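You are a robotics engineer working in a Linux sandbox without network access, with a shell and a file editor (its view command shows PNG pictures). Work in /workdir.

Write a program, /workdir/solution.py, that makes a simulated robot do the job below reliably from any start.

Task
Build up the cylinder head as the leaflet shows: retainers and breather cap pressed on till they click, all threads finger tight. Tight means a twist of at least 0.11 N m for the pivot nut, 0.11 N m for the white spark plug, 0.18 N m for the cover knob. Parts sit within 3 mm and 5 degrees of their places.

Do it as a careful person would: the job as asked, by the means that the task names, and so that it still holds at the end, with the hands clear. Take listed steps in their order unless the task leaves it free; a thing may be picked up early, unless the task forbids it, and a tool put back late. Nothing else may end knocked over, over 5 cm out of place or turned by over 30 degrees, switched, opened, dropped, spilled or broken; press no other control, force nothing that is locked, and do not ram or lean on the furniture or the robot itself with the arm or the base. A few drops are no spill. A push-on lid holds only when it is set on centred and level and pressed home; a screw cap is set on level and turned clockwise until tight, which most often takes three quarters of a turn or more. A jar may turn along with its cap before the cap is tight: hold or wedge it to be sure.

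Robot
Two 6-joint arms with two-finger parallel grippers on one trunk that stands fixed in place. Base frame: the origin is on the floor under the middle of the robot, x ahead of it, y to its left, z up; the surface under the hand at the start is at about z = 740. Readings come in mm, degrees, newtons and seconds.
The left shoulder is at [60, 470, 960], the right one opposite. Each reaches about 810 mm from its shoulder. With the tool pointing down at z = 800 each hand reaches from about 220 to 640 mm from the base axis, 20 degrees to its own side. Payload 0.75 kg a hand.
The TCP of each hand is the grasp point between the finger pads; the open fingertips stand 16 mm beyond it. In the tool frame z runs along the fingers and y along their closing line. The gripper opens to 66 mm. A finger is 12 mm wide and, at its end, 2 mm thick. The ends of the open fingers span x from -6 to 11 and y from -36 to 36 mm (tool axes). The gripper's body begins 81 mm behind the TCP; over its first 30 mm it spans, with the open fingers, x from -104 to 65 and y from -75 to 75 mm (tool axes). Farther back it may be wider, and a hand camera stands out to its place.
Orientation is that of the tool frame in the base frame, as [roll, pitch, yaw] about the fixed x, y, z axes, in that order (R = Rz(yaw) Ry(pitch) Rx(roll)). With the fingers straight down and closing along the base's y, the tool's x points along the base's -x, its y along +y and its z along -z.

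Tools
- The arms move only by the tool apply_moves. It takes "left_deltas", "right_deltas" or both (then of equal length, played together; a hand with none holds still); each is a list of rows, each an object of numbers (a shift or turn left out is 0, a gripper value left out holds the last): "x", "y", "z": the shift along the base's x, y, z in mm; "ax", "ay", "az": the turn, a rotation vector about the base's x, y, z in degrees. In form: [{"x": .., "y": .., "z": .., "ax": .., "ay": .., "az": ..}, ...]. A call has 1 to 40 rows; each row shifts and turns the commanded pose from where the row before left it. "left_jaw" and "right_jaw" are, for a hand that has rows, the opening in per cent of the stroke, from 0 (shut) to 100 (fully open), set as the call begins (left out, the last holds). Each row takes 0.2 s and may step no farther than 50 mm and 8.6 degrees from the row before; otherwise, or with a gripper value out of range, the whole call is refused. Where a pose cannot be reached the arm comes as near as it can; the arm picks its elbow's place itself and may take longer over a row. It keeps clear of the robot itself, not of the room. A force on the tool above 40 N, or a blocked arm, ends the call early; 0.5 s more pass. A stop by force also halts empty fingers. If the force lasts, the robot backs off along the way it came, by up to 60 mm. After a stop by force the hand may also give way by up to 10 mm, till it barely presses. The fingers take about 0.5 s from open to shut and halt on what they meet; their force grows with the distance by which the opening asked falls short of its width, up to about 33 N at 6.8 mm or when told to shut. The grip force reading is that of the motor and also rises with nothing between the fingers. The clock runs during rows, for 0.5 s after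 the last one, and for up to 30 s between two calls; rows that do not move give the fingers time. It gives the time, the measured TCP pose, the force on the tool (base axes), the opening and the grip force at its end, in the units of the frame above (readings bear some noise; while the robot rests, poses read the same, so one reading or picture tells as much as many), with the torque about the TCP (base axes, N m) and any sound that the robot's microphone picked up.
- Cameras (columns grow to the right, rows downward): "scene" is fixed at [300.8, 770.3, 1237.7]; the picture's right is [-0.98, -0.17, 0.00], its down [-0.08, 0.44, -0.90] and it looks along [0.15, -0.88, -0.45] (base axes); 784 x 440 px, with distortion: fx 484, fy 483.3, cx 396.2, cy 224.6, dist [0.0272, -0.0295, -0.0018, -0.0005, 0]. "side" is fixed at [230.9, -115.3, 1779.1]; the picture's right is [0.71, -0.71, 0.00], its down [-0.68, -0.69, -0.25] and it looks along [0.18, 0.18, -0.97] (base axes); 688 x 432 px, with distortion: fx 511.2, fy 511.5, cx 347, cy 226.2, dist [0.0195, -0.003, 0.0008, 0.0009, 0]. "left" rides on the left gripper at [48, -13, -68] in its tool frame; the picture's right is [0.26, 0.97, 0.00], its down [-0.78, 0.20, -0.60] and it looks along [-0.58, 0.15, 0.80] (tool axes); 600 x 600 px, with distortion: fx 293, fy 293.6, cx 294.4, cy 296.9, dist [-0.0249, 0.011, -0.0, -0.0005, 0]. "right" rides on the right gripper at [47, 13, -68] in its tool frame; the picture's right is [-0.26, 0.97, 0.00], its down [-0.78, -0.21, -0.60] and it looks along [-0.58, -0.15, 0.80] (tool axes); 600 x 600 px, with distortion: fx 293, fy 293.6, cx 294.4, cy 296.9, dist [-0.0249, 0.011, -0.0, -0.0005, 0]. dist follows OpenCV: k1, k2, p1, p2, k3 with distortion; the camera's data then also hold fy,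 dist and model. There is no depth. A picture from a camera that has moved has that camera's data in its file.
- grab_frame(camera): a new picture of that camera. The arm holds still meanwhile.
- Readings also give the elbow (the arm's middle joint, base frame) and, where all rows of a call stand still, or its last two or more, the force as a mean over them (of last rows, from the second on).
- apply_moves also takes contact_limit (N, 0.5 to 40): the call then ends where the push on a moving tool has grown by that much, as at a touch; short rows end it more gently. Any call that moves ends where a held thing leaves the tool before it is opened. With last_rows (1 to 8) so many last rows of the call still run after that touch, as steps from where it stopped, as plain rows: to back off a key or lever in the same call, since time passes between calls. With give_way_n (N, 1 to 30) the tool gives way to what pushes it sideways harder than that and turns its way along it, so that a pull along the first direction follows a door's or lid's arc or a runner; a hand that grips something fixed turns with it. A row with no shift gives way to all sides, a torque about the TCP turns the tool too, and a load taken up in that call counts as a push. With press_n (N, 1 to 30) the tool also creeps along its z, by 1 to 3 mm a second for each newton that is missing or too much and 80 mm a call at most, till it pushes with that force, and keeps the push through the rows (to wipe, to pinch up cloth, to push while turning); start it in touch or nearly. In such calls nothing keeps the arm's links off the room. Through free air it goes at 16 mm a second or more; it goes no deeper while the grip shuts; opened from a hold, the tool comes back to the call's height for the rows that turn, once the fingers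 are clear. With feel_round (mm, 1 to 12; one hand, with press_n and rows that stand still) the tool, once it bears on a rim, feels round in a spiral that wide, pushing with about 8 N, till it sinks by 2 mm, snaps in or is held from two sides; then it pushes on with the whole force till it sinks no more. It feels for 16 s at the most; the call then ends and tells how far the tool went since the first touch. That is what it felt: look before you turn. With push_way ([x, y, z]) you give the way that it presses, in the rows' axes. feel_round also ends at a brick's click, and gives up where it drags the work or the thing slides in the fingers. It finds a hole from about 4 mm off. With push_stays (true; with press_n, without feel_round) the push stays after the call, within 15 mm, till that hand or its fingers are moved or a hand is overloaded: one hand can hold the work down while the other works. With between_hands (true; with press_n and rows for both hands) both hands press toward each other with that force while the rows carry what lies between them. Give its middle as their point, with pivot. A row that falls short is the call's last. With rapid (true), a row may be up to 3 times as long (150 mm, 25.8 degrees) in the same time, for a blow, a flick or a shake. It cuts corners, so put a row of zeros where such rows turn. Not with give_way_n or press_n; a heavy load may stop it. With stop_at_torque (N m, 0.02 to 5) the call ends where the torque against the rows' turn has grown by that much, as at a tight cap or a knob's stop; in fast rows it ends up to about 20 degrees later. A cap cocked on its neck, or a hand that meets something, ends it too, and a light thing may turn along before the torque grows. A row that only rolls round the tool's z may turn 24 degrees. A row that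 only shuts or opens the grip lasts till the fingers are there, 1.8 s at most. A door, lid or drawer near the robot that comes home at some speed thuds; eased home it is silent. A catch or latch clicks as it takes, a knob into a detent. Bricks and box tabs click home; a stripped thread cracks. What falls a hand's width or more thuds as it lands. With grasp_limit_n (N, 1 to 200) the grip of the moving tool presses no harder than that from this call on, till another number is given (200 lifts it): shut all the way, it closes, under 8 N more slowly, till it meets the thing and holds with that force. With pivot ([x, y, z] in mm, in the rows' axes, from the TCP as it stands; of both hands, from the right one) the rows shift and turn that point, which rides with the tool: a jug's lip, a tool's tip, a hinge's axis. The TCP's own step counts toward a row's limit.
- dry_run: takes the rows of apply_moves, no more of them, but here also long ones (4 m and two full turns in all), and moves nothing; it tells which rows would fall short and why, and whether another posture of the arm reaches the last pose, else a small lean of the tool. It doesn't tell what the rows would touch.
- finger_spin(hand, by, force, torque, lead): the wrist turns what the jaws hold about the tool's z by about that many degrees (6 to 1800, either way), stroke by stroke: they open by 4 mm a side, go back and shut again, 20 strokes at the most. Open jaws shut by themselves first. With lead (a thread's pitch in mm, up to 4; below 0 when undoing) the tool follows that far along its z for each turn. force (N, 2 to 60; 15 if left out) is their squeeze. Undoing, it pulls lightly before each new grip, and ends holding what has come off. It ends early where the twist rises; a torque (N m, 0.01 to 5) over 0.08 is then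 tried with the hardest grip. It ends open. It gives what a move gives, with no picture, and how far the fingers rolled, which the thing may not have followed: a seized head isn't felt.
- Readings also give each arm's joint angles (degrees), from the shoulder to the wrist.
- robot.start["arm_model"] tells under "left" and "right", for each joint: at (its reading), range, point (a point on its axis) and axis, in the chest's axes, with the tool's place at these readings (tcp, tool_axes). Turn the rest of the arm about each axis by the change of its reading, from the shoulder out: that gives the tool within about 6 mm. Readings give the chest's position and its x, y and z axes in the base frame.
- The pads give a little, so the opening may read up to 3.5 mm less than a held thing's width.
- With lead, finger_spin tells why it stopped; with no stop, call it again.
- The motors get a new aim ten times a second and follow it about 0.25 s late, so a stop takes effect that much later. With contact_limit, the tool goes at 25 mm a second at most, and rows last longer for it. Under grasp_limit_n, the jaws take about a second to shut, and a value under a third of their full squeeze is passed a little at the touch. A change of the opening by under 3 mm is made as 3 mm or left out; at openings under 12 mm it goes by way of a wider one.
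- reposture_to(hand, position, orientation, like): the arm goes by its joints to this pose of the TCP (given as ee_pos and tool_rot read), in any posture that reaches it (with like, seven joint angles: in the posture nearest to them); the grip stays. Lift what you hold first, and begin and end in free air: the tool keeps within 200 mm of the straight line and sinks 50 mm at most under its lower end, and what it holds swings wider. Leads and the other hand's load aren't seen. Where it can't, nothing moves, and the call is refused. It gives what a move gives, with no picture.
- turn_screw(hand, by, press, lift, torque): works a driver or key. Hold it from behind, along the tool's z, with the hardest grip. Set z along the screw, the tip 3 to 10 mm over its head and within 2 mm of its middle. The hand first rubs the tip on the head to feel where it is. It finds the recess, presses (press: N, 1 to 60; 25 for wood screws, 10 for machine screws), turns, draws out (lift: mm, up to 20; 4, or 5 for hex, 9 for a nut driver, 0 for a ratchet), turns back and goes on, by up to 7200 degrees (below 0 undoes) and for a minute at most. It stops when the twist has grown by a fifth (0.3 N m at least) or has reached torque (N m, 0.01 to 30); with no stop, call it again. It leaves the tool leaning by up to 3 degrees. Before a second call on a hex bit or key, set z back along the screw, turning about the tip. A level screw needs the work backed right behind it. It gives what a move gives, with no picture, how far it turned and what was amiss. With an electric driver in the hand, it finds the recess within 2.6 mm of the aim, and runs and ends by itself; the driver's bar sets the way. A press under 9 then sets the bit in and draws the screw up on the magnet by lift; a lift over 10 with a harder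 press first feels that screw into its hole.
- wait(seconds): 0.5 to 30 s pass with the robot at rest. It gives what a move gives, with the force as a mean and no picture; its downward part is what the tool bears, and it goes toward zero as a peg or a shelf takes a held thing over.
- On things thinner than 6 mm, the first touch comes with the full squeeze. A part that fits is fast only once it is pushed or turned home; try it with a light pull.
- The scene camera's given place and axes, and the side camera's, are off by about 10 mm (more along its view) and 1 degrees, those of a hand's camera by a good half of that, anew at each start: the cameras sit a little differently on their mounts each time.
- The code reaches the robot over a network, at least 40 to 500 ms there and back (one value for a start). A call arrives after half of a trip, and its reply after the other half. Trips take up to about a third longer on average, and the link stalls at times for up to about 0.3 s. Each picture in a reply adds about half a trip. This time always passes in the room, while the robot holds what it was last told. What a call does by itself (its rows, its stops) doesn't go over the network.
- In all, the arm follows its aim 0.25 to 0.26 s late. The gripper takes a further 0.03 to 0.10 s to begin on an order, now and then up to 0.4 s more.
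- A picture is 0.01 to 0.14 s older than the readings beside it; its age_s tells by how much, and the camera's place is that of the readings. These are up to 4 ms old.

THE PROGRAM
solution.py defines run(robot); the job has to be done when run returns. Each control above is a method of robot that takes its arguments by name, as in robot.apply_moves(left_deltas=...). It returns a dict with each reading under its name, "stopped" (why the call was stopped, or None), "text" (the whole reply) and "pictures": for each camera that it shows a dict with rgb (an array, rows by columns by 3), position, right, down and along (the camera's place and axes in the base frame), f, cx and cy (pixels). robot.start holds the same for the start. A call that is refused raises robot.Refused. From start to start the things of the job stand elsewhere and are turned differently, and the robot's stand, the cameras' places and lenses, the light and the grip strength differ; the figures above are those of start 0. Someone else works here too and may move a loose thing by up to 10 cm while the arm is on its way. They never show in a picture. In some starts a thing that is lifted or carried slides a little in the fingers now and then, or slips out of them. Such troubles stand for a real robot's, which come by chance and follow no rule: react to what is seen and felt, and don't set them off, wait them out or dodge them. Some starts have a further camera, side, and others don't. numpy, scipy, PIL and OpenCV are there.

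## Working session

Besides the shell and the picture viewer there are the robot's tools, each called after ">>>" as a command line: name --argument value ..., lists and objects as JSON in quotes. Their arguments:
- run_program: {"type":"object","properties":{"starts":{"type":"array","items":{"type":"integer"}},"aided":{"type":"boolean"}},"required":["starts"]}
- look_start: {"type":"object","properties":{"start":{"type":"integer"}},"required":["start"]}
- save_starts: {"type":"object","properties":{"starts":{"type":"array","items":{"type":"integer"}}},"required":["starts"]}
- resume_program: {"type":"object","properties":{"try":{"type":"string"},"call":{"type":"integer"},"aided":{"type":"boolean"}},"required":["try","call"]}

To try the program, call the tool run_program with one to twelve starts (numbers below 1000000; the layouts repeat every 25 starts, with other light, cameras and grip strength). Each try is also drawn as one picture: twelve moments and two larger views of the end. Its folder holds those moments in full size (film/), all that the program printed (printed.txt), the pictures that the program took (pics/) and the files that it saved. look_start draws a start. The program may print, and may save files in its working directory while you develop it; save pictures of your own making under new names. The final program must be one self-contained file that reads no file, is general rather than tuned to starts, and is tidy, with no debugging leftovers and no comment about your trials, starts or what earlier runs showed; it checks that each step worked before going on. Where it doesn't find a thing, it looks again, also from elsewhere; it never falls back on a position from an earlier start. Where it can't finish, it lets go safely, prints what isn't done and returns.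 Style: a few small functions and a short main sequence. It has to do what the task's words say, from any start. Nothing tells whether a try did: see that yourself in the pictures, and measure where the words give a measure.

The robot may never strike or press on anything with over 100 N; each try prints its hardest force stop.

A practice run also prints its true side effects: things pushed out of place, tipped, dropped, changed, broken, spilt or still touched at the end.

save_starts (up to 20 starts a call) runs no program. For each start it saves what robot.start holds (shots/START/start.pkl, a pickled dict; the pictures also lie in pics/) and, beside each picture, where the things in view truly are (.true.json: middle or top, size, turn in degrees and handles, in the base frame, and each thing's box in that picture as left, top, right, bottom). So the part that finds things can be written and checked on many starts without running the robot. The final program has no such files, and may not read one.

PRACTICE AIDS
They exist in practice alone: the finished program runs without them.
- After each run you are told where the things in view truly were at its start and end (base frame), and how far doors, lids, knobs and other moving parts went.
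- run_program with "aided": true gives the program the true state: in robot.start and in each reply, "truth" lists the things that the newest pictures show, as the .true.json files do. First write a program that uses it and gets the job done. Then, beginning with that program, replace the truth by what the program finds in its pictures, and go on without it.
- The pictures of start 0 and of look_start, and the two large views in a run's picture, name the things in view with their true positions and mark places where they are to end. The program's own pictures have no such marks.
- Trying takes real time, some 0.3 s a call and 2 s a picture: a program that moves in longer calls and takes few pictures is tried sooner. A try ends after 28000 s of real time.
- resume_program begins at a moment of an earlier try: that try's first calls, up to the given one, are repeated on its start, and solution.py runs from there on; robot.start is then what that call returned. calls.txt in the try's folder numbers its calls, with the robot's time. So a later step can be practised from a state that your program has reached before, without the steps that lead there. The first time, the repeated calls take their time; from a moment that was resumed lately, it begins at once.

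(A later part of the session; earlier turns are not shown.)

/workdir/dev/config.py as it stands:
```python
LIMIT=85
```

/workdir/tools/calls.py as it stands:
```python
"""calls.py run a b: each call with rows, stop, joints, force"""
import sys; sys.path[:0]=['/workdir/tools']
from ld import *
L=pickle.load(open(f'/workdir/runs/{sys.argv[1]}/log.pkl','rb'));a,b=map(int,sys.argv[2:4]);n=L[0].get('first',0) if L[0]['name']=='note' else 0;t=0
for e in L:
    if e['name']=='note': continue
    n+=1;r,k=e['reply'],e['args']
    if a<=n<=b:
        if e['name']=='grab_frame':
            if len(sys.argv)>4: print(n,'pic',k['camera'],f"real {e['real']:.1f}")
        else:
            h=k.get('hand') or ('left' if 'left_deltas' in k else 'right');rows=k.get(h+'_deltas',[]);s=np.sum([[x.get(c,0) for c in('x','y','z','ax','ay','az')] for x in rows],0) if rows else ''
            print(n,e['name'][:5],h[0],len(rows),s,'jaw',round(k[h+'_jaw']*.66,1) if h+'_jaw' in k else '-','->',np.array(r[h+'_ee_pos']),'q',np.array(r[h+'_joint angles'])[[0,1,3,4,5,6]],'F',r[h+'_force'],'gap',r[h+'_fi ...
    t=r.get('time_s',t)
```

```bash
cd /workdir && cat dev/harness.py | head -150; cat tools/lv.py; cat tools/over.py; cat tools/near.py
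```

```text
"""Dev wrapper: runs job.py with logging, state saving and resuming. Config in dev/config.py."""
import sys,pickle,time,os,traceback,io; sys.path[:0]=['/workdir/src','/workdir/dev']
import job
from job import *
from rec import Rec
np.set_printoptions(suppress=True,linewidth=250,precision=1)
NAMES={'valve spring':SPRING,'spring retainer':RETAINER,'push rod':ROD,'rocker arm':ROCKER,'pivot nut':NUT,'white spark plug':PLUG,'cork gasket':GASKET,'rocker cover':COVER,'cover knob':KNOB,'breather cap':CAP}
KINDS={k.name:k for k in NAMES.values()}
class W: first=0;log=None;robot=None;H=None;team=None;t0=time.time();pics={}
def ncalls(): return W.first+sum(e['name']!='note' for e in W.robot.log)
def simtime():
    for e in W.robot.log[::-1]:
        if e['name']!='note' and 'time_s' in e['reply']: return e['reply']['time_s']
    return 0
def say(*a):
    if W.log is None: W.log=open('log.txt','w')
    print(ncalls(),*a,file=W.log,flush=True)
def things(t): return t['things'] if isinstance(t,dict) else (t or [])
def truth():
    for e in W.robot.log[::-1]:
        if e['name']=='grab_frame': return things(e['reply'].get('truth'))
    return things(W.robot.start.get('truth'))
def head():
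    for t in truth():
        if 'head' in t['name'] and 'cyl' in t['name']: W.H=np.r_[t['centre'][:2],750];W.yaw=t['yaw']+90
def work(c): return turn(-getattr(W,'yaw',0)*Z)@(np.array(c)-W.H)
def told(kind,frame):
    if W.H is None or frame is None: return ''
    at=apply(frame,kind.middle);c=[t for t in truth() if NAMES.get(t['name']) is kind]
    if not c: return '|unseen'
    t=min(c,key=lambda t:norm(work(t['centre'])-at));return f"|true {work(t['centre'])} err {at-work(t['centre'])} yaw {(t['yaw']+270)%360-180:.0f} tilt {t['tilt']}"
def show(p): return 'None' if p is None else f"{p[:3,3]} tilt {angle(p[:3,2],Z):.1f} yaw {bearing(p[:,0]):.0f}"
def state(arm):
    r,s=arm.reply,arm.side
    return f"F {r[s+'_force']} T {r[s+'_wrist_torque']} gap {arm.gap} {(r['stopped'] or '')[:90]} {(r.get('heard') or '')[:40]}"
def lean_of(g): return round(np.degrees(np.arctan2(-g.tool[2,0],-g.tool[2,2])))
def short(part): return part.kind.name.split()[-1]
class P(pickle.Pickler):
    def persistent_id(s,o):
        if isinstance(o,Kind): return ('kind',o.name)
        if o is W.robot: return ('robot',)
        if isinstance(o,Shape): return ('fix',)
        if isinstance(o,np.ndarray) and o.size>100000: return ('none',)
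class U(pickle.Unpickler):
    def persistent_load(s,p): return KINDS[p[1]] if p[0]=='kind' else W.robot if p[0]=='robot' else fixtures() if p[0]=='fix' else None
def save(team):
    with open(f'state_{ncalls()}.pkl','wb') as f: P(f).dump((ncalls(),W.H,team))
class Late(BaseException): pass
def hook(tag,*a):
    if tag=='step' and time.time()-W.t0>W.limit: save(a[0]);raise Late
    try: head();hook_(tag,*a)
    except Exception: say('hook error',tag,traceback.format_exc())
def hook_(tag,*a):
    if tag=='lead': pass
    elif tag=='watch': say('  watch',a[0].side,None if a[1] is None else (a[1]@a[0].mount-a[2])[:3,3])
    elif tag in('rocker','straight'): say('  '+tag,f'yaw {a[1]:.1f} {a[2]:.2f}',told(ROCKER,a[0].pose))
    elif tag=='look':
        arm,p,part=a
        W.robot.note(pose=p.pose,seat=arm.cal.seat(),tool=arm.tool,gap=arm.gap,share=p.share,hold=arm.hold if arm.held else None,held=arm.held and arm.held.kind.name,side=arm.side,
                     parts=[(q.kind.name,q.pose) for q in arm.scene.parts if q.pose is not None and q is not arm.held],call=ncalls(),q=arm.q)
        if p.share<.66: say('  weak look',arm.side,p.share)
    elif tag=='step':
        team,part=a;save(team);W.robot.save();say(f'== {short(part)}#{team.scene.parts.index(part)} placed={part.placed} t={simtime():.0f} real={time.time()-W.t0:.0f} cpu={time.process_time():.0f}')
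    elif tag in('survey','search'):
        say(tag)
        for q in a[0].scene.parts if tag=='survey' else a[1:]:
            if not q.perched: say('   ',short(q),show(q.pose),f"{getattr(q,'score',0):.2f}")
    elif tag=='plan':
        part,plan=a;say(' plan',short(part),plan.arm.side,f'cost {plan.cost:.0f} lean {lean_of(plan.grasp)} w {plan.grasp.width} gap {plan.grasp.gap} final {plan.ends.final} tilt {angle((plan.start@plan.grasp.tool)[:3,2],-Z):.0f}')
    elif tag in('confirm','aside'): part=a[0];say(' '+tag,show(part.pose),f"{getattr(part,'score',0):.2f}",told(part.kind,part.pose))
    elif tag=='near': part,share,miss=a;say('  near',f'{share:.2f} miss {miss}',told(part.kind,part.pose))
    elif tag=='gauge':
        arm,share,slid,npic=a;d=inv(arm.grasp)@arm.hold
        W.robot.note(hold=arm.hold,call=ncalls())
        say('  gauge',f'{share:.2f}/{npic}','SLID' if slid else '',show(arm.load),f'dhold {d[:3,3]} {turn_vector(d)} gap {arm.gap}',told(arm.held.kind,arm.load))
    elif tag=='inspect': part,share=a;say(' inspect',f'{share:.2f}',part.placed,show(part.pose),told(part.kind,part.pose))
    elif tag=='setback': say('!! SETBACK',short(a[1]),str(a[2])[:110],state(a[0].active))
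    elif tag=='stroke': arm,part,tools=a;say(' stroke',arm.side,15*(len(tools)-1),f'lean {angle(tools[0][:3,2],-Z):.0f}',arm.joints(part.pose@tools[0]),arm.joints(part.pose@tools[-1]))
    elif tag=='tight': say(' tight',show(a[2]),f'{a[3]:.2f}',a[1].done,told(a[1].kind,a[2]))
    else: say('  '+tag,*[f'{apply(x.tool,PAD)} roll {x.q[5]:.1f} '+state(x) if isinstance(x,Arm) else told(x.kind,x.pose) if isinstance(x,Part) else round(x,2) if isinstance(x,float) else x for x in a])
HOOK[0]=hook;job.print=lambda *a:None
def run(robot):
    C=dict(globals());exec(open('/workdir/dev/config.py').read(),C)
    W.robot=robot=Rec(robot);W.limit=60*C.get('LIMIT',70)
    try:
        if C.get('RESUME'):
            W.first,W.H,team=U(open('/workdir/runs/%s/state_%d.pkl'%C['RESUME'],'rb')).load();robot.note(first=W.first)
            r=robot.wait(seconds=.5)
            for a in team.arms: a.read(r)
        else:
            head();team=Team(robot);team.set_out();survey(team)
        W.team=team
        if 'script' in C: return C['script'](team)
        parts=team.scene.parts
        for n,p in enumerate(parts):
            if C.get('ONLY') and n not in C['ONLY']: p.done=True
        if not C.get('RESUME'):
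            with suppress(Setback): make_room(team,[p for p in parts if not p.done])
        build(team)
        save(team);team.active.park()
        left=[short(p) for p in parts if not p.done];say(f'END t={simtime():.0f} real={time.time()-W.t0:.0f} not done:',left);print('not done',left)
    except Late: say('LATE');print('late')
    except Exception: say(traceback.format_exc());print(traceback.format_exc()[-600:])
    finally: robot.save()
"""lv.py run [from to]: compact log; runs of gauge/near lines are folded"""
import sys,re
a,b=(int(sys.argv[2]),int(sys.argv[3])) if len(sys.argv)>3 else (25,10**9)
buf=[]
def flush():
    if buf:
        l=buf[-1];e=re.search(r'err (\[.*?\])',l);t=re.search(r'tilt (\d+)$',l);p=re.search(r'(miss )?\[.*?\]',l)
        print(f"{buf[0].split()[0]}-{l.split()[0]} {l.split()[1]} x{len(buf)}{' SLID'*sum('SLID' in x for x in buf)} {l.split()[2]} {p.group(0)} err {e.group(1) if e else ''} tt {t.group(1) if t else ''}");buf.clear()
for l in open(f'/workdir/runs/{sys.argv[1]}/log.txt'):
    l=l.rstrip();w=l.split()
    if not w or not w[0].isdigit(): print(l[:200]);continue
    if not a<=int(w[0])<=b: continue
    if w[1] in('gauge','near'):
        if buf and buf[-1].split()[1]!=w[1]: flush()
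        buf.append(l)
    else: flush();print(re.sub(r'\s+',' ',l)[:170])
flush()
"""over.py run crop scale cols calls...: pictures with the model drawn (crop round the pads; suffix n = no overlay) -> v/a.png"""
import sys; sys.path[:0]=['/workdir/tools','/workdir/dev']
from replay import load,glob,json,pickle
from harness import *
FIX=fixtures()
def draw(p,shape,frame,im,sc,col=(0,0,255)):
    _,uv,_,_=p.outline(shape,frame)
    for u,v in uv: cv2.circle(im,(int((u+.5)*sc),int((v+.5)*sc)),0,col,-1)
def entries(run):
    run=run if '/' in run else '/workdir/runs/'+run
    L=pickle.load(open(f'{run}/log.pkl','rb'));fs=[f for f in sorted(glob.glob(run+'/pics/*.png'),key=lambda f:int(f.split('/')[-1].split('_')[0])) if '/000_' not in f]
    first=L[0].get('first',0) if L[0]['name']=='note' else 0
    out={};n=first;k=0;G=sum(e['name']=='grab_frame' for e in L);fs=fs[len(fs)-G:]
    for e in L:
        if e['name']!='note': n+=1
        if e['name']=='grab_frame': cur=out[n]=dict(f=fs[k],truth=e['reply'].get('truth'));k+=1
        elif e['name']=='note' and e.get('call') in out: out[e['call']].update(e)
    return out
def picture(e):
    p=load(e['f']);p.pose=e['pose'];hand=[faces(f) for f in fingers(e['gap'],2.2,.5)];p.blind=moved(hand,inv(e['seat']));p.hands=moved(hand,e['tool']);return p
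if __name__=='__main__':
    run,crop,sc,cols=sys.argv[1:5];crop,sc,cols=int(crop),float(sc),int(cols);EE={};ims=[]
    for a in sys.argv[5:]:
        if ':' in a: run,a=a.split(':')
        E=EE[run]=EE.get(run) or entries(run);e=E[int(a.rstrip('n'))];p=picture(e)
        im=cv2.resize((255*(p.rgb[:,:,::-1]/255.)**.65).astype(np.uint8),None,fx=sc,fy=sc,interpolation=cv2.INTER_CUBIC)
        if a[-1]!='n':
            draw(p,FIX,inv(e['pose']),im,sc,(0,255,0))
            for name,f in e['parts']: draw(p,KINDS[name].shape,inv(e['pose'])@f,im,sc,(255,255,0))
            if e['held']: draw(p,KINDS[e['held']].shape,inv(e['seat'])@e['hold'],im,sc)
        c=p.pixels(apply(inv(e['seat']),(apply(e['hold'],KINDS[e['held']].middle)+PAD)/2 if e['held'] else PAD+20*Z));u,v=np.clip(c-crop/2,0,600-crop)
        im=im[int(v*sc):int(v*sc)+int(crop*sc),int(u*sc):int(u*sc)+int(crop*sc)][::-1,::-1].copy();cv2.putText(im,a,(4,14),0,.5,(0,255,255));ims.append(im)
    ims+=[ims[0]*0]*(-len(ims)%cols);cv2.imwrite('/workdir/v/a.png',np.vstack([np.hstack(ims[k:k+cols]) for k in range(0,len(ims),cols)]))
"""near.py KIND crop scale cols run:call...: crops round the true part of that kind (nearest the camera), no overlay"""
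import sys; sys.path[:0]=['/workdir/tools']
from ld import *
k=globals()[sys.argv[1]];crop,sc,cols=int(sys.argv[2]),float(sys.argv[3]),int(sys.argv[4]);EE={};ims=[]
for a in sys.argv[5:]:
    if ':' in a: run,a=a.split(':')
    E=EE[run]=EE.get(run) or entries(run);e=E[int(a)];p=picture(e)
    F=e['tool']@e['hold'] if e['held']==k.name else min((f for n,f in e['parts'] if n==k.name),key=lambda f:norm(f[:3,3]-p.pose[:3,3]))
    c=p.pixels(apply(inv(p.pose)@F,k.middle));u,v=np.clip(c-crop/2,0,600-crop).astype(int)
    im=cv2.resize((255*(p.rgb[v:v+crop,u:u+crop,::-1]/255.)**.7).astype(np.uint8),None,fx=sc,fy=sc,interpolation=cv2.INTER_CUBIC)[::-1,::-1].copy();cv2.putText(im,a,(4,14),0,.5,(0,255,255));ims.append(im)
ims+=[ims[0]*0]*(-len(ims)%cols);cv2.imwrite('/workdir/v/a.png',np.vstack([np.hstack(ims[k:k+cols]) for k in range(0,len(ims),cols)]))
```

```bash
cd /workdir && grep -h "setback" runs/027_start*/log.txt | sed 's/^ *[0-9]* *[0-9.]* *//' | cut -c1-110 | sort | uniq -c | sort -rn | head -50
```

```text
(no output)
```

```bash
cd /workdir && grep -H "SETBACK" runs/027_start*/log.txt | sed 's/runs.027_start//; s/.log.txt//; s/ F \[.*//; s/!! SETBACK//' | cut -c1-100 | grep -v gasket
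```

```text
101:299  rod the push rod does not sit right
101:413  arm stopped in row 6 (right hand): the held thing left the tool; the commanded pose is now 
101:510  nut the pivot nut can't be put there as it is held
101:514  nut the pivot nut can't be put there as it is held
101:1180  knob stopped in row 4 (right hand): the held thing left the tool; the commanded pose is no
101:1214  knob the cover knob does not sit right
101:1218  knob the cover knob does not lie as was thought
103:293  retainer the spring retainer is not under the hand
103:299  retainer the spring retainer is not under the hand
103:305  retainer the spring retainer is not under the hand
103:310  retainer the spring retainer is not under the hand
103:315  retainer the spring retainer is not under the hand
103:320  retainer the spring retainer is not under the hand
103:326  retainer the spring retainer is not under the hand
106:412  nut the pivot nut can't be put there as it is held
106:416  nut the pivot nut can't be put there as it is held
106:603  plug the spark plug does not lie as was thought
106:1115  knob a pose is out of reach
106:1122  knob the cover knob can't be put there as it is held
106:1139  knob the cover knob does not lie as was thought
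107:103  spring the valve spring does not sit right
107:123  spring the hand does not come free
107:128  spring the hand does not come free
107:134  spring the hand does not come free
107:142  spring the hand does not come free
107:149  spring stopped in row 3 (right hand): the held thing left the tool; the commanded pose is n
107:352  rod the hand does not come free
107:410  arm the fingers did not close on the rocker arm
107:798  plug the fingers did not close on the spark plug
107:808  plug the fingers did not close on the spark plug
107:826  plug the fingers did not close on the spark plug
107:838  plug the fingers did not close on the spark plug
107:857  plug the fingers did not close on the spark plug
107:867  plug the fingers did not close on the spark plug
107:888  plug the fingers did not close on the spark plug
107:902  plug the spark plug can't be put there as it is held
107:906  plug the spark plug can't be put there as it is held
110:913  plug the spark plug does not lie as was thought
110:940  plug the spark plug is not to be seen
110:960  plug the spark plug is not to be seen
110:981  plug the spark plug is not to be seen
110:1001  plug the spark plug is not to be seen
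110:1025  plug the spark plug does not lie as was thought
110:1051  plug the spark plug is not to be seen
110:1073  plug the spark plug does not lie as was thought
110:1100  plug the spark plug is not to be seen
110:1123  plug the spark plug does not lie as was thought
110:1136  plug the spark plug does not lie as was thought
110:1166  plug the spark plug does not lie as was thought
110:1175  plug the spark plug does not lie as was thought
110:1202  plug no hand can take the spark plug
112:1068  knob the cover knob does not sit right
112:1172  knob stopped in row 4 (right hand): the held thing left the tool; the commanded pose is no
113:204  spring a pose is out of reach
113:317  spring the valve spring does not sit right
113:829  nut the pivot nut does not lie as was thought
113:1226  cover the rocker cover does not lie as was thought
114:287  retainer the fingers did not close on the spring retainer
114:293  retainer the hand does not come free
114:578  rod the push rod does not sit right
114:923  nut the pivot nut does not lie as was thought
114:1439  knob the cover knob does not lie as was thought
114:1620  knob the cover knob does not go in
114:1763  knob the cover knob does not go in
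117:162  spring the valve spring does not lie as was thought
117:269  spring the valve spring does not sit right
117:398  spring the valve spring does not sit right
117:591  spring the valve spring does not go in
117:809  spring the valve spring does not go in
117:832  spring the valve spring is not under the hand
117:839  spring the valve spring is not under the hand
117:1332  plug stopped in row 5 (left hand): the held thing left the tool; the commanded pose is now
118:80  spring a pose is out of reach
118:245  spring a pose is out of reach
118:252  spring the valve spring can't be put there as it is held
118:423  retainer stopped in row 3 (left hand): the held thing left the tool; the commanded pose is 
118:437  retainer the spring retainer does not lie as was thought
118:474  retainer stopped in row 4 (left hand): the held thing left the tool; the commanded pose is 
118:505  retainer stopped in row 3 (left hand): the force on the tool passed its limit at 40 N (the 
118:509  retainer the hand does not come free
118:513  retainer stopped in row 4 (left hand): the force on the tool passed its limit at 40 N (the 
118:516  retainer stopped in row 3 (left hand): the force on the tool passed its limit at 40 N (the 
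118:520  retainer the hand does not come free
118:541  retainer the fingers did not close on the spring retainer
118:559  retainer the fingers did not close on the spring retainer
118:614  retainer the spring retainer does not sit right
118:819  retainer the spring retainer does not go in
118:997  retainer the spring retainer does not go in
118:1021  retainer the spring retainer does not lie as was thought
118:1118  retainer the spring retainer does not sit right
```

```bash
cd /workdir && python tools/lv.py 027_start118 24 640
```

```text
24 survey
24 spring [-44.4 111.3 0.1] tilt 0.0 yaw -123 0.67
24 spring [-98.8 159.9 0. ] tilt 0.0 yaw 168 0.60
24 retainer [-166.1 15.7 -0. ] tilt 0.0 yaw -138 0.61
24 retainer [126.9 108. -1.9] tilt 59.9 yaw 178 0.39
24 arm [-72.1 212.4 -0. ] tilt 0.0 yaw -136 0.53
24 arm [137.7 194.1 -1.4] tilt 90.6 yaw -83 0.49
24 nut [-26.2 353.7 0.3] tilt 1.8 yaw -107 0.45
24 nut [ 40. 246.7 0. ] tilt 0.0 yaw 155 0.36
24 plug [ 26. -254.6 10. ] tilt 88.5 yaw 157 0.50
24 gasket [ -75. -165.4 8.2] tilt 0.0 yaw 180 0.49
24 cover [ -50.1 -347.3 -0.7] tilt 0.4 yaw -96 0.58
24 knob [73.3 10.8 13.8] tilt 98.5 yaw 19 0.46
24 cap [ 111.3 -194.1 8.7] tilt 90.6 yaw 60 0.50
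24 == spring#0 placed=False t=54 real=217 cpu=42
24 plan spring left cost 8 lean 9 w 19 gap 31.0 final True tilt 9
27 confirm [-44.6 109.6 21. ] tilt 180.0 yaw -41 0.68 |true [-45. 110. 11.] err [ 0.4 -0.4 -0.5] yaw 69 tilt 0
29-31 near x2 0.94 miss [-0.6 -0.3 -0.7] err [ 0.2 -0.2 -0.5] tt 0
34-34 gauge x1 1.00/1 [-43.4 109.3  36.8] err [ 0.5 -0.1 -0.7] tt 1
34 == spring#0 placed=False t=104 real=265 cpu=45
35 watch right [-209.8 12.4 133.2]
38-59 gauge x8 0.93/2 [ -4.   22.  115.2] err [-2.9  0.6  2.6] tt 5
59 lower 27.5 0 18.36
62-62 gauge x1 0.92/2 [ -6.7  24.7 108.2] err [-2.3  1.2  1.7] tt 4
62 lower 0.36 0.0 11.52
65-65 gauge x1 0.91/2 [ -6.6  24.7 107.9] err [-1.4  1.3  1.4] tt 4
65 lower 0 0.0 11.13
68-68 gauge x1 0.87/2 [ -6.8  24.6 107.6] err [-1.6  1.3  1. ] tt 3
68 lower 0 2.5 10.75
71-71 gauge x1 0.91/2 [ -7.2  24.6 107.6] err [-1.9  1.2  1.1] tt 3
71 lower 0 5.0 10.86
74-74 gauge x1 0.88/2 [ -7.1  24.6 107.6] err [-1.   1.3  2.1] tt 3
74 lower 0 7.5 10.7
74 caught [ -6.7 24.6 120.4] roll -34.1 F [4.1, -4.8, 9.2] T [-0.29, -0.19, 0.05] gap 18.4 [ -7.1 24.6 107.6]
77-80 gauge x2 0.88/2 [-12.2  27.9 130.7] err [-1.1  0.9  2.1] tt 4
80 !! SETBACK spring a pose is out of reach F [12.1, -16.0, 1.0] T [0.08, 0.0, 0.11] gap 18.4
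82 == spring#0 placed=False t=176 real=414 cpu=62
86-86 gauge x1 0.88/2 [-12.7  27.9 130.7] err [-1.5 -0.   2.1] tt 4
90 watch right [-260. 12.4 154.9]
93-114 gauge x8 0.85/2 [ -4.8  21.2 118.3] err [ 1.2 -0.5  0.8] tt 6
114 lower 27.5 0 22.07
117-117 gauge x1 0.88/2 [ -4.6  19.  105.2] err [ 0.7 -0.6  1.7] tt 7
117 lower 4.07 0.0 8.79
120-120 gauge x1 0.80/2 [ -3.3  19.9 102.4] err [1.7 0.1 4.9] tt 7
120 lower 0 0.0 6.25
123-123 gauge x1 0.71/2 [ -3.3  19.8 102.2] err [ 1.3 -0.   4.7] tt 1
123 lower 0 0.0 5.69
126-126 gauge x1 0.77/2 [ -3.9  20.  102.7] err [1.4 0.1 5.1] tt 4
126 lower 0 2.5 6.38
129-129 gauge x1 0.79/2 [ -4.   20.4 102.7] err [1.3 0.4 5.2] tt 4
129 lower 0 5.0 6.42
132-132 gauge x1 0.78/2 [ -4.   20.7 102.6] err [1.4 0.8 5.1] tt 2
132 lower 0 7.5 6.25
132 caught [ -4.6 20.6 111.7] roll 122.3 F [2.2, 0.8, 13.1] T [-0.07, -0.03, -0.13] gap 17.7 [ -4. 20.7 102.6]
135-141 gauge x3 0.78/2 [ -6.   22.1 123.5] err [1.1 0.1 2. ] tt 2
141 lower 27.5 0 27.37
144-144 gauge x1 0.97/2 [ -4.4  20.5 109.6] err [ 0.9 -0.4  3.1] tt 3
144 lower 9.37 0.0 13.35
147-147 gauge x1 0.76/2 [ -4.   20.8 102.6] err [ 1.2 -0.3  5.1] tt 4
147 lower 0 0.0 6.52
150-150 gauge x1 0.77/2 [ -3.4  19.9 102.9] err [ 1.9 -0.1  5.4] tt 3
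150 lower 0 0.0 6.75
153-153 gauge x1 0.79/2 [ -3.9  20.2 102.8] err [1.4 0.3 5.3] tt 3
153 lower 0 2.5 6.51
156-156 gauge x1 0.96/2 [ -4.2  20.3 103.2] err [1.1 0.4 5.7] tt 3
156 lower 0 5.0 6.95
159-159 gauge x1 0.92/2 [ -4.   20.4 103.2] err [1.4 0.7 5.7] tt 2
159 lower 0 7.5 6.85
159 caught [ -4.4 20.4 111.4] roll 120.5 F [5.4, -5.1, 15.0] T [0.18, 0.01, 0.04] gap 17.7 [ -4. 20.4 103.2]
162-177 gauge x6 0.85/2 [ -3.6  20.3 128.9] err [ 1.2 -0.7  2.4] tt 3
177 lower 27.5 0 32.74
180-180 gauge x1 0.83/2 [ -7.4  22.7 118.5] err [ 0.5 -0.3  2. ] tt 2
180 lower 31.74 2.5 22.48
183-183 gauge x1 0.87/2 [ -5.2  20.5 104.2] err [-0.2 -0.3  1.7] tt 3
183 lower 4.48 2.5 8.05
186-186 gauge x1 SLID 0.71/2 [ -4.4  20.3 101.1] err [-0.3 -0.4  3.6] tt 3
186 lower 0 2.5 4.86
189-189 gauge x1 0.63/2 [ -4.5  20.1 101.1] err [-0.5  0.3  3.6] tt 3
189 lower 0 2.5 4.98
192-192 gauge x1 0.65/2 [ -4.5  20.1 101.1] err [-0.4  0.4  3.6] tt 3
192 lower 0 5.0 4.86
195-195 gauge x1 0.67/2 [ -4.5  20.1 101.1] err [-0.2  0.5  3.5] tt 3
195 lower 0 7.5 4.69
200 inspect 0.82 True [-4.7 19.6 98.2] tilt 1.4 yaw -179 |true [ -4. 20. 107.] err [-0.6 -0.1 1.7] yaw -16 tilt 0
200 == spring#1 placed=False t=328 real=808 cpu=88
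200 plan spring left cost 9 lean 18 w 19 gap 31.0 final True tilt 18
205 confirm [-99. 158.4 0. ] tilt 0.0 yaw -0 0.65 |true [-98. 159. 11.] err [-1. -0.6 -0.5] yaw -71 tilt 0
207-211 near x3 1.00 miss [0.3 0.1 0.3] err [-1.5 -0.5 -0.5] tt 0
214-214 gauge x1 0.89/1 [-100.4  159.6   37.9] err [-0.5 -0.3 -0.6] tt 0
214 == spring#1 placed=False t=365 real=853 cpu=98
215 watch right [ 94.2 -187.9 133.2]
218-239 gauge x8 0.67/2 [ -6.  -17.7 128.7] err [-2.1  1.1  1.1] tt 5
239 lower 27.5 0 31.6
239 caught [ -5.1 -18.5 140.8] roll -23.1 F [-7.6, 9.7, -1.4] T [0.03, 0.1, -0.02] gap 18.4 [ -6. -17.7 128.7]
242-245 gauge x2 0.67/2 [ -8.8 -14.6 132.3] err [-1.5  0.2  0.8] tt 7
245 !! SETBACK spring a pose is out of reach F [-3.2, 3.1, -4.1] T [-0.05, -0.09, 0.09] gap 18.4
247 == spring#1 placed=False t=416 real=958 cpu=106
251-251 gauge x1 0.79/2 [-10.5 -13.3 137.9] err [-3.   1.5  0.4] tt 7
252 !! SETBACK spring the valve spring can't be put there as it is held F [-10.0, 12.3, -2.1] T [-0.07, -0.05, -0.05] gap 18.4
253 == spring#1 placed=False t=430 real=978 cpu=107
256-262 gauge x4 1.00/1 [-149.8  113.9    5. ] err [-2.6  0.7  2.5] tt 13
262 lower -1 0 4.82
265 aside [-149.2 114.5 0. ] tilt 0.0 yaw -30 0.65 |true [-147. 113. 13.] err [-2.2 1.5 -2.5] yaw 48 tilt 13
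265 == spring#1 placed=False t=450 real=1005 cpu=110
265 plan spring left cost 13 lean 18 w 19 gap 31.0 final True tilt 18
267 confirm [-149. 115.1 0. ] tilt 0.0 yaw 20 0.69 |true [-149. 115. 11.] err [ 0. 0.1 -0.5] yaw 48 tilt 0
269-273 near x3 1.00 miss [0.4 0.2 0.6] err [ 0.   0.2 -0.5] tt 0
276-276 gauge x1 0.85/1 [-147.5  114.2   42. ] err [-1.   0.4  0.5] tt 1
276 == spring#1 placed=False t=466 real=1027 cpu=113
277 watch right [ 42.4 -205.9 133.2]
280-295 gauge x6 SLID SLID 0.52/2 [ -3.9 -21.2 131. ] err [-2.   1.   2.5] tt 5
295 lower 27.5 0 34.8
295 caught [ -2.7 -22.9 143.6] roll -27.6 F [-1.4, 3.4, 1.6] T [0.12, -0.01, -0.03] gap 18.0 [ -3.9 -21.2 131. ]
298-319 gauge x8 0.57/2 [ -3.5 -19.8 127.5] err [-0.4  0.3  0. ] tt 9
319 lower 27.5 0 31.36
322-322 gauge x1 0.49/2 [ -6.7 -19.  125.3] err [-0.4  0.2 -0.2] tt 8
322 lower 30.36 2.5 29.01
325-325 gauge x1 0.57/2 [ -7.1 -19.3 104. ] err [-0.2  0.1  0.5] tt 7
325 lower 11.01 2.5 7.64
328-328 gauge x1 0.41/2 [ -5.  -19.6  98.2] err [-0.2  0.5  0.6] tt 6
328 lower 0 2.5 2.03
331-331 gauge x1 0.40/2 [ -4.8 -19.7  98.2] err [-0.1  0.4  0.7] tt 6
331 lower 0 2.5 1.94
334-334 gauge x1 0.45/2 [ -5.  -19.6  98.3] err [-0.4  0.7  0.8] tt 5
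334 lower 0 5.0 1.89
337-337 gauge x1 0.49/2 [ -5.1 -19.4  98. ] err [-0.1  0.6  0.5] tt 3
337 lower 0 7.5 1.95
342 inspect 0.73 True [ -4.8 -19.3 97.9] tilt 0.8 yaw -29 |true [ -4. -19. 107.] err [-1. -0.4 1.4] yaw 31 tilt 0
342 == retainer#2 placed=False t=551 real=1206 cpu=128
342 plan retainer left cost 6 lean 9 w 20 gap 32.4 final True tilt 9
345 confirm [-165.4 14.4 -0. ] tilt 0.0 yaw 31 0.66 |true [-165. 15. 4.] err [-0.4 -0.6 -0.7] yaw 140 tilt 0
347-349 near x2 0.89 miss [ 0.3 -0.1 -0.8] err [-0.9  0.1 -0.7] tt 0
352-352 gauge x1 0.86/1 [-164.9   13.8   38.7] err [ 0.2 -0.4 -1. ] tt 0
352 == retainer#2 placed=False t=574 real=1231 cpu=130
353 watch right [ 42.4 -205.9 102.8]
356-368 gauge x5 0.86/2 [ -2.9  18.2 128.9] err [-0.9  0.2  0.3] tt 3
368 lower 4.2 0 9.35
368 caught [ -2.9 18. 134.7] roll -38.3 F [-7.5, 11.4, 2.8] T [-0.09, 0.06, -0.1] gap 19.4 [ -2.9 18.2 128.9]
371-383 gauge x5 0.89/2 [ -4.1  19.5 127.7] err [-1.  -0.6  1. ] tt 1
383 lower 4.2 0 7.8
386-386 gauge x1 0.88/2 [ -5.3  20.3 123.4] err [-1.2  0.2  0.8] tt 2
386 lower 6.8 2.5 3.34
389-389 gauge x1 0.87/2 [ -4.9  19.8 120.1] err [-0.8 -0.2  0.4] tt 1
389 lower 0 2.5 0.3
394 inspect 0.93 True [ -4.1 20.2 119.9] tilt 2.2 yaw -15 |true [ -4. 20. 123.] err [-0.2 0.1 0.2] yaw 175 tilt 0
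394 == retainer#2 placed=True t=626 real=1333 cpu=136
403 press [ -1.3 20. 131.7] roll -57.0 F [-0.2, 5.5, 13.1] T [-0.06, -0.11, -0.08] gap 12.2 snap 12
405 == retainer#3 placed=False t=648 real=1359 cpu=137
405 plan retainer left cost 49 lean -72 w 20 gap 32.22936141291243 final False tilt 18
407 confirm [133.3 108.1 2. ] tilt 121.4 yaw -180 0.45 |true [130. 108. 0.] err [0.4 0.1 0.3] yaw 22 tilt 55
407 plan retainer left cost 52 lean -72 w 20 gap 32.4 final False tilt 19
409 confirm [133.3 108.1 2. ] tilt 121.4 yaw -180 0.45 |true [130. 108. 0.] err [0.4 0.1 0.3] yaw 22 tilt 55
411-419 near x5 0.96 miss [-3.5 -0.9 -2.9] err [0.  0.2 0.3] tt 55
423 !! SETBACK retainer stopped in row 3 (left hand): the held thing left the tool; the commanded pose is now the measured one F [4.0, -1.9, 0.1] T [0.02, -0.08, -0.02] g
424 == retainer#3 placed=False t=686 real=1422 cpu=147
428-432 gauge x3 0.00/1 [-161.6 -105.9    8.6] err [-156.  -123.  -113.5] tt 0
432 lower -1 0 -1.63
435 aside [-162.1 -104.2 10.1] tilt 90.0 yaw 151 0.45 |true [ -4. 20. 122.] err [-156.5 -121.2 -111.9] yaw 176 tilt 0
435 == retainer#3 placed=False t=708 real=1448 cpu=150
435 plan retainer left cost 18 lean -54 w 20 gap 32.14060941788852 final True tilt 36
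437 !! SETBACK retainer the spring retainer does not lie as was thought F [-7.1, 9.6, 2.2] T [0.01, -0.04, 0.09] gap 66.0
439 == retainer#3 placed=False t=716 real=1455 cpu=152
446 search
446 retainer None 0.45
465 survey
465 retainer [156.3 105. -10.2] tilt 0.0 yaw 3 0.42
465 arm [-72.3 212.4 0. ] tilt 0.0 yaw -136 0.57
465 arm [ 109.2 -401.4 -0.3] tilt 96.7 yaw -0 0.40
465 nut [ 40. 246.6 0. ] tilt 0.0 yaw -32 0.48
465 nut [-26.4 352.5 1.1] tilt 1.6 yaw 136 0.26
465 plug [ 24.5 -253.7 9.8] tilt 88.3 yaw 154 0.17
465 gasket [ -74.9 -165.6 8.1] tilt 0.1 yaw 180 0.45
465 cover [ -49.7 -347.8 -0.6] tilt 1.1 yaw -97 0.40
465 knob [74.7 11. 18.3] tilt 102.3 yaw 18 0.33
465 cap [ 105. -173.4 11.6] tilt 99.5 yaw -26 0.12
465 == retainer#3 placed=False t=792 real=1564 cpu=191
465 plan retainer left cost 28 lean 27 w 20 gap 32.374906415512314 final True tilt 27
467 confirm [155.6 106.3 -10. ] tilt 0.0 yaw 22 0.69 |true [156. 105. -7.] err [-0.4 1.3 0.4] yaw -37 tilt 180
469-469 near x1 0.94 miss [ 1.6 -1.5  2.6] err [-0.1  0.2  0.4] tt 180
471 weak look left 0.5
471-471 near x1 0.99 miss [ 0.3 -0.9 -0.9] err [-0.3  0.2  0.4] tt 180
474 !! SETBACK retainer stopped in row 4 (left hand): the held thing left the tool; the commanded pose is now the measured one F [-2.5, 2.2, -0.2] T [-0.06, -0.08, -0.02]
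476 == retainer#3 placed=False t=839 real=1596 cpu=194
477 watch right [-166.2 -31.7 85. ]
480-501 gauge x8 SLID SLID SLID SLID 0.91/2 [ -4.6 -19.9 111.4] err [ -0.4 -39.9  -7.3] tt 0
501 lower 4.2 0 -8.67
505 !! SETBACK retainer stopped in row 3 (left hand): the force on the tool passed its limit at 40 N (the readings are from after the F [7.1, -8.8, -0.5] T [-0.08, -0.03,
506 == retainer#3 placed=False t=893 real=1662 cpu=206
506 plan retainer right cost 10 lean 27 w 20 gap 32.4 final True tilt 24
509 !! SETBACK retainer the hand does not come free F [14.4, -16.0, -8.5] T [0.41, -0.33, 0.03] gap 12.9
511 == retainer#3 placed=False t=901 real=1667 cpu=207
511 plan retainer right cost 10 lean 27 w 20 gap 32.4 final True tilt 24
513 !! SETBACK retainer stopped in row 4 (left hand): the force on the tool passed its limit at 40 N (the readings are from after the F [11.9, -17.2, 2.6] T [0.02, 0.1, 0
514 == retainer#3 placed=False t=906 real=1671 cpu=208
514 plan retainer right cost 8 lean 18 w 20 gap 32.4 final True tilt 15
516 !! SETBACK retainer stopped in row 3 (left hand): the force on the tool passed its limit at 40 N (the readings are from after the F [12.1, -15.4, 1.7] T [0.02, 0.08, 
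517 == retainer#3 placed=False t=911 real=1675 cpu=208
517 plan retainer right cost 15 lean 27 w 20 gap 32.4 final True tilt 24
520 !! SETBACK retainer the hand does not come free F [4.8, -4.2, -11.2] T [0.54, -0.58, 0.02] gap 12.9
522 == retainer#3 placed=False t=919 real=1681 cpu=209
522 plan retainer left cost 10 lean 27 w 20 gap 32.4 final True tilt 24
527 confirm [ -1.1 -20.3 98. ] tilt 0.0 yaw -52 0.41 |true [ -4. 20. 122.] err [ 2.9 -40.3 -20.7] yaw 176 tilt 0
527 plan retainer left cost 12 lean 27 w 20 gap 32.374906415512314 final True tilt 27
529 confirm [ -1.2 -20. 98. ] tilt 0.0 yaw -52 0.41 |true [ -4. 20. 122.] err [ 2.8 -40. -20.7] yaw 176 tilt 0
531-539 near x5 0.92 miss [ 3.5  3.1 -0.6] err [  3.8 -39.9 -20.6] tt 0
541 !! SETBACK retainer the fingers did not close on the spring retainer F [2.2, -6.2, -1.5] T [0.0, -0.07, 0.12] gap 27.2
544 == retainer#3 placed=False t=968 real=1757 cpu=219
544 plan retainer left cost 14 lean 27 w 20 gap 32.374906415512314 final True tilt 27
547 confirm [ -3.8 -20.8 98. ] tilt 0.0 yaw -47 0.31 |true [ -4. 20. 122.] err [ 0.2 -40.8 -20.7] yaw 176 tilt 0
549-557 near x5 0.66 miss [ 2.1  2.2 -0.2] err [ -0.4 -40.5 -20.7] tt 0
559 !! SETBACK retainer the fingers did not close on the spring retainer F [1.1, -2.8, 3.8] T [0.0, 0.05, 0.16] gap 27.2
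562 == retainer#3 placed=False t=997 real=1813 cpu=221
562 plan retainer left cost 13 lean 18 w 20 gap 32.374906415512314 final True tilt 20
567 confirm [ -4.2 -20.4 98. ] tilt 0.0 yaw -16 0.31 |true [ -4. 20. 122.] err [ -0.2 -40.4 -20.7] yaw 176 tilt 0
569-577 near x5 0.91 miss [-1.8 -3.8 -1.7] err [ -0.5 -40.4 -20.7] tt 0
581-581 gauge x1 0.73/1 [ -4.4 -23.8 134.4] err [ -0.6 -43.8  15.7] tt 0
581 == retainer#3 placed=False t=1023 real=1873 cpu=224
582 watch right [-115.6 -175.5 102.8]
585-606 gauge x8 0.80/2 [ -2.3 -20.8 126.1] err [  1.7 -40.8   7.4] tt 0
606 lower 4.2 0 6.47
609-609 gauge x1 0.82/2 [ -2.4 -21.  118.3] err [  1.4 -41.   -0.3] tt 0
609 lower 0 0.0 -1.66
614 inspect 0.93 False [ -4.4 -19.2 110. ] tilt 4.9 yaw -15 |true [ -4. 20. 122.] err [ -0.4 -38.9 -8.6] yaw 176 tilt 0
614 !! SETBACK retainer the spring retainer does not sit right F [0.7, -1.3, -3.9] T [-0.11, -0.11, 0.12] gap 24.1
615 == retainer#3 placed=False t=1067 real=1951 cpu=230
615 plan retainer left cost 8 lean 27 w 20 gap 32.4 final True tilt 26
618 confirm [ -4.9 -20.3 110. ] tilt 3.8 yaw -15 0.31 |true [ -4. 20. 122.] err [ -0.9 -40. -8.7] yaw 176 tilt 0
620-628 near x5 0.86 miss [ 0.9 -0.7  1.1] err [ -1.3 -39.9  -8.7] tt 0
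631-631 gauge x1 0.84/1 [ -6.  -20.3 149.8] err [ -2.3 -40.1  31.1] tt 0
631 == retainer#3 placed=False t=1091 real=1980 cpu=232
632 watch right [-260. 12.4 124.5]
635-638 gauge x2 SLID 0.81/2 [ -4.3 -21.7 145.7] err [ -0.3 -41.6  27. ] tt 0
```

```bash
cd /workdir && python tools/calls.py 027_start118 35 82 | cut -c1-230; cat src/world.py
```

```text
35 apply l 20 [ 38.5 -87.9 100.9  -4.7   3.7  93.8] jaw - -> [453.1  10.  923.2] q [51.3 54.6 28.8 -5.6 88.6 34.6] F [-10.0, 12.7, -1.2] gap 18.4 dt 6.3/4.7  
36 apply r 25 [ 17.6 443.7 -36.2  -1.6 -34.6  -3.9] jaw 66.0 -> [346.3  -7.3 974.4] q [ 72.3  31.6  70.4 -43.5  73.6  81. ] F [-3.3, -10.0, -1.4] gap 66.0 dt 12.8/9.1  
39 apply l 2 [  0.   -0.  -19.7   1.2   1.2   0.2] jaw - -> [453.6   8.4 922.6] q [51.4 54.8 28.5 -5.6 88.4 34.6] F [-2.5, 2.4, 0.1] gap 18.4 dt 4.4/1.8  
42 apply l 3 [-1.2  1.4 -3.5  0.6  0.4  0.1] jaw - -> [452.8   8.3 913.9] q [51.4 55.  29.8 -5.5 87.4 34.6] F [8.9, -10.9, 2.5] gap 18.4 dt 3.1/1.3  
45 apply l 2 [ 0.1  5.2 12.4 -1.6  2.   0. ] jaw - -> [450.1  13.  921.5] q [50.5 54.7 28.7 -3.1 89.8 33.4] F [-2.9, 3.0, -3.0] gap 18.4 dt 3.2/1.5  
48 apply l 3 [-0.4 -1.9  5.8 -0.3 -0.7  0.4] jaw - -> [451.4  12.4 926. ] q [50.5 54.6 28.  -3.2 90.  33.6] F [-2.0, 3.3, -3.5] gap 18.4 dt 3.4/1.5  
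51 apply l 3 [-0.5  0.4  2.7 -0.1  0.1  0.2] jaw - -> [452.5  11.5 934.1] q [50.5 54.3 27.1 -3.3 90.4 33.4] F [8.8, -8.9, 1.8] gap 18.4 dt 3.4/1.6  
54 apply l 3 [-0.1  0.3  4.6 -0.2 -0.2  0.4] jaw - -> [452.3  11.7 937. ] q [50.5 54.2 26.7 -3.3 90.8 34. ] F [8.8, -11.9, 1.5] gap 18.4 dt 3.3/1.6  
57 apply l 8 [  0.5  -2.8 -50.    0.7   0.2  -0.8] jaw - -> [453.1  11.6 888.1] q [50.5 53.6 37.2 -3.6 81.5 34.2] F [10.0, -11.6, 1.6] gap 18.4 dt 4.3/2.3  
60 apply l 4 [ -5.1   7.6 -25.1   2.4   2.4  -0.2] jaw - -> [450.4  14.2 881.6] q [50.5 53.6 38.4 -3.4 81.4 34.1] F [9.5, -10.3, 7.9] gap 18.4 dt 3.5/2.2  
63 apply l 2 [-1.5  0.9 -0.2 -0.   0.1  0. ] jaw - -> [450.1  14.4 881.4] q [50.5 53.3 39.  -3.4 80.9 34.1] F [9.8, -12.5, 8.9] gap 18.4 dt 3.0/2.9  
66 apply l 2 [-2.5  3.  -6.7  0.8  0.7 -0.1] jaw - -> [449.3  14.6 881.2] q [50.5 52.6 40.3 -3.3 79.9 34. ] F [-1.7, 3.2, 4.6] gap 18.4 dt 3.2/3.3  
69 apply l 2 [-2.5  2.4 -4.7  0.4  0.4  0. ] jaw - -> [448.9  14.7 881.2] q [50.5 52.1 41.5 -3.2 79.  34. ] F [14.3, -17.9, 10.6] gap 18.4 dt 3.1/3.6  
72 apply l 2 [-1.2  1.5 -4.1  0.2  0.1  0. ] jaw - -> [448.4  15.3 881. ] q [50.5 51.2 43.2 -3.2 77.6 34.1] F [4.1, -4.8, 9.2] gap 18.4 dt 3.1/3.6  
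75 apply l 4 [ 10.1 -11.3  71.3  -5.4  -4.5   0.3] jaw - -> [448.4  14.9 910.7] q [50.6 50.7 38.5 -3.3 82.7 34.1] F [0.6, -1.9, -4.3] gap 18.4 dt 3.4/4.1  
78 apply l 7 [ -3.5   7.9 -11.9   1.3   3.2   0.3] jaw - -> [443.6  19.3 903.1] q [50.1 51.3 38.5 -1.4 84.3 34.1] F [12.1, -16.0, 1.0] gap 18.4 dt 4.2/3.8  
81 apply l 2 [-2.1 -2.4 -0.4 -0.   0.   0.2] jaw - -> [443.8  19.2 903.1] q [50.1 51.2 38.8 -1.4 84.  34. ] F [11.9, -14.3, 2.4] gap 18.4 dt 3.2/2.2  
82 repos l 0  jaw - -> [443.9  19.2 902.9] q [50.  51.1 39.1 -1.4 83.7 34.6] F [-6.2, 6.2, 3.5] gap 18.4 dt 1.1/2.4  
from sight import *

# ---------------------------------------------------------------- the work
# Work frame: the origin is on the board under the middle of the head, x points to the leaflet.

BOARD_SIZE, BOARD_MIDDLE, BOARD_THICK = (309, 721), (-30.1, 0), 10
TABLE_HEIGHT = 740
SIDES = (20, -20)

# size, middle, corner radius, bottom and top
BLOCKS = [(BOARD_SIZE, BOARD_MIDDLE, 0, -BOARD_THICK, 0), ((32.6, 82.6), (80.3, 175.5), 4, 0, 29.5),
          ((39.7, 90.9), (82.5, -176.3), 4, 0, 21), ((34.4, 34.4), (18.2, -165.6), 4, 0, 11.3),
          ((8, 120), (-52.5, -165), 0, 0, 8), ((8, 120), (-97.5, -165), 0, 0, 8),
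          ((159.5, 163.5), (0, 0), 5, 0, 11), ((141.6, 100.4), (0, 0), 18.5, 11, 90), ((98, 94), (18, 0), 18.5, 90, 98)]
TUB = prism(plate((320, 250), 0, -BOARD_THICK, (250, -560)), 85)
TABLE = prism(plate((2000, 3000), 0, -500, (780, 0)), -BOARD_THICK)

BLUE, YELLOW, CORK, RED, BLACK, WHITE, STEEL = range(7)


def fixtures(more_solids=(), more_rims=()):
    """The board with its print, the holders and the bare head."""
    solids = [prism(plate(size, radius, bottom, middle), top) for size, middle, radius, bottom, top in BLOCKS]
    solids += [post(7.4, 98, 118, (18, 0))]
    for y in SIDES:
        solids += [post(5.5, 98, 128, (18, y)), post(3.8, 128, 147, (18, y)), post(2.6, 104, 127, (-4, y))]
    rims = [ring(11.6, 98, (-54.2, 0)), ring(7.9, 98, (-54.2, 0)), plate((77.2, 71.5), 7.4, 104, (18, 0)),
            ring(7.2, 21, (82.5, -150.6)), ring(3.1, 21, (82.5, -205.8)), ring(4.7, 11.3, (18.2, -165.6))]
    prints = [ring(13.9, 0, (x, y)) for x in (-125, -65) for y in (150, 200)]
    prints += [ring(11.8, 0, (x, 270.1)) for x in (-124.7, -65)]
    prints += [plate((66.8, 25.3), 5, 0, (3.5, y)) for y in (150, 200)]
    prints += [plate((167.2, 172.2), 5, 0), plate((107.2, 104.2), 5, 0, (-15.2, -285.7))]
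    return Shape([*solids, *more_solids], [*rims, *more_rims], prints, step=4)


@cache
def floor_map():
    heights = np.full((1600, 1600), -BOARD_THICK, np.float32)
    for size, middle, radius, _, top in BLOCKS:
        cv2.fillConvexPoly(heights, np.int32(np.rint(2 * plate(size, radius, 0, middle)[:, 1::-1] + 800)), top)
    return heights


def floor_height(xy):
    """The height of what a thing would rest on there."""
    cells = np.rint(2 * xy[..., :2] + 800).astype(int).clip(0, 1599)
    return floor_map()[cells[..., 0], cells[..., 1]].astype(float)


class Relief:
    """A height map of convex bodies on the table, also widened by several margins."""

    CELL, SIZE, MARGINS = 1.5, np.array([640, 1000]), np.float32([-1.5, 0, 1.5, 3, 4.5, 7.5, 12, 24])

    def __init__(self, bodies):
        top, sky = np.full(self.SIZE, -BOARD_THICK, np.float32), 1e6 * Z
        for corners in bodies:
            window = tuple(slice(low, high + 1) for low, high in zip(self.cells(corners.min(0)), self.cells(corners.max(0))))
            xy = (np.mgrid[window].reshape(2, -1).T - self.SIZE / 2) * self.CELL
            height = sky[2] * (1 - entry(faces(corners), sky, np.c_[xy, np.zeros(len(xy))] - sky))
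            top[window] = np.maximum(top[window], height.reshape(top[window].shape))
        layers = [cv2.erode(top, None), top]
        for k in range(round(self.MARGINS[-1] / self.CELL)):
            layers.append(cv2.dilate(layers[-1], cv2.getStructuringElement((cv2.MORPH_RECT, cv2.MORPH_CROSS)[k % 2], (3, 3))))
        self.tops = np.array([layers[round(margin / self.CELL) + 1].ravel() for margin in self.MARGINS])

    def cells(self, points):
        return np.rint(points[..., :2] / self.CELL + self.SIZE / 2).astype(int).clip(0, self.SIZE - 1)

    def room(self, points):
        """How far, at the least, each set of points keeps from the bodies; negative where it cuts in."""
        cells = self.cells(points) @ (self.SIZE[1], 1)
        return np.max([np.minimum((points[..., 2] - top[cells]).min(-1), margin) for top, margin in zip(self.tops, self.MARGINS)], 0)


def find_board(pictures):
    """The rough pose of the work frame in the base frame, from the board's green."""
    grid = np.dstack([*np.mgrid[0:1000:8, -1000:1000:8], np.full((125, 250), TABLE_HEIGHT + BOARD_THICK)])
    green, seen = np.zeros((2, *grid.shape[:2]), np.float32)
    for picture in pictures:
        points = apply(inv(picture.pose), grid)
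        r, g, b = sample(cv2.blur(np.float32(picture.rgb), (3, 3)), picture.pixels(points)).transpose(2, 0, 1) + 4
        shown = picture.shows(points.reshape(-1, 3)).reshape(seen.shape)
        green += shown * (g > 1.27 * r) * (g > b) * (b > 0.7 * g)
        seen += shown * (g > 0.4 * np.percentile(picture.rgb, 90))
    vote, fits = green / np.maximum(np.maximum(seen, green), 1), []
    for yaw in np.arange(-30, 30.1, 1.5):
        cells = np.dstack(np.mgrid[-440:441:8, -440:441:8]) @ turn(yaw * Z)[:2, :2]
        inside = (np.abs(cells - BOARD_MIDDLE) < np.divide(BOARD_SIZE, 2)).all(2) & (np.abs(cells) > 80).any(2)
        score = cv2.filter2D(vote, -1, np.float32(inside), borderType=cv2.BORDER_CONSTANT)
        score = cv2.GaussianBlur(score, (0, 0), 2)
        fits.append((score.max(), yaw, grid.reshape(-1, 3)[score.argmax()]))
    score, yaw, place = max(fits, key=lambda found: found[0] * (1 - (found[1] / 100) ** 2))
    return pose(place, turn(yaw * Z)) if score > 300 else None
```

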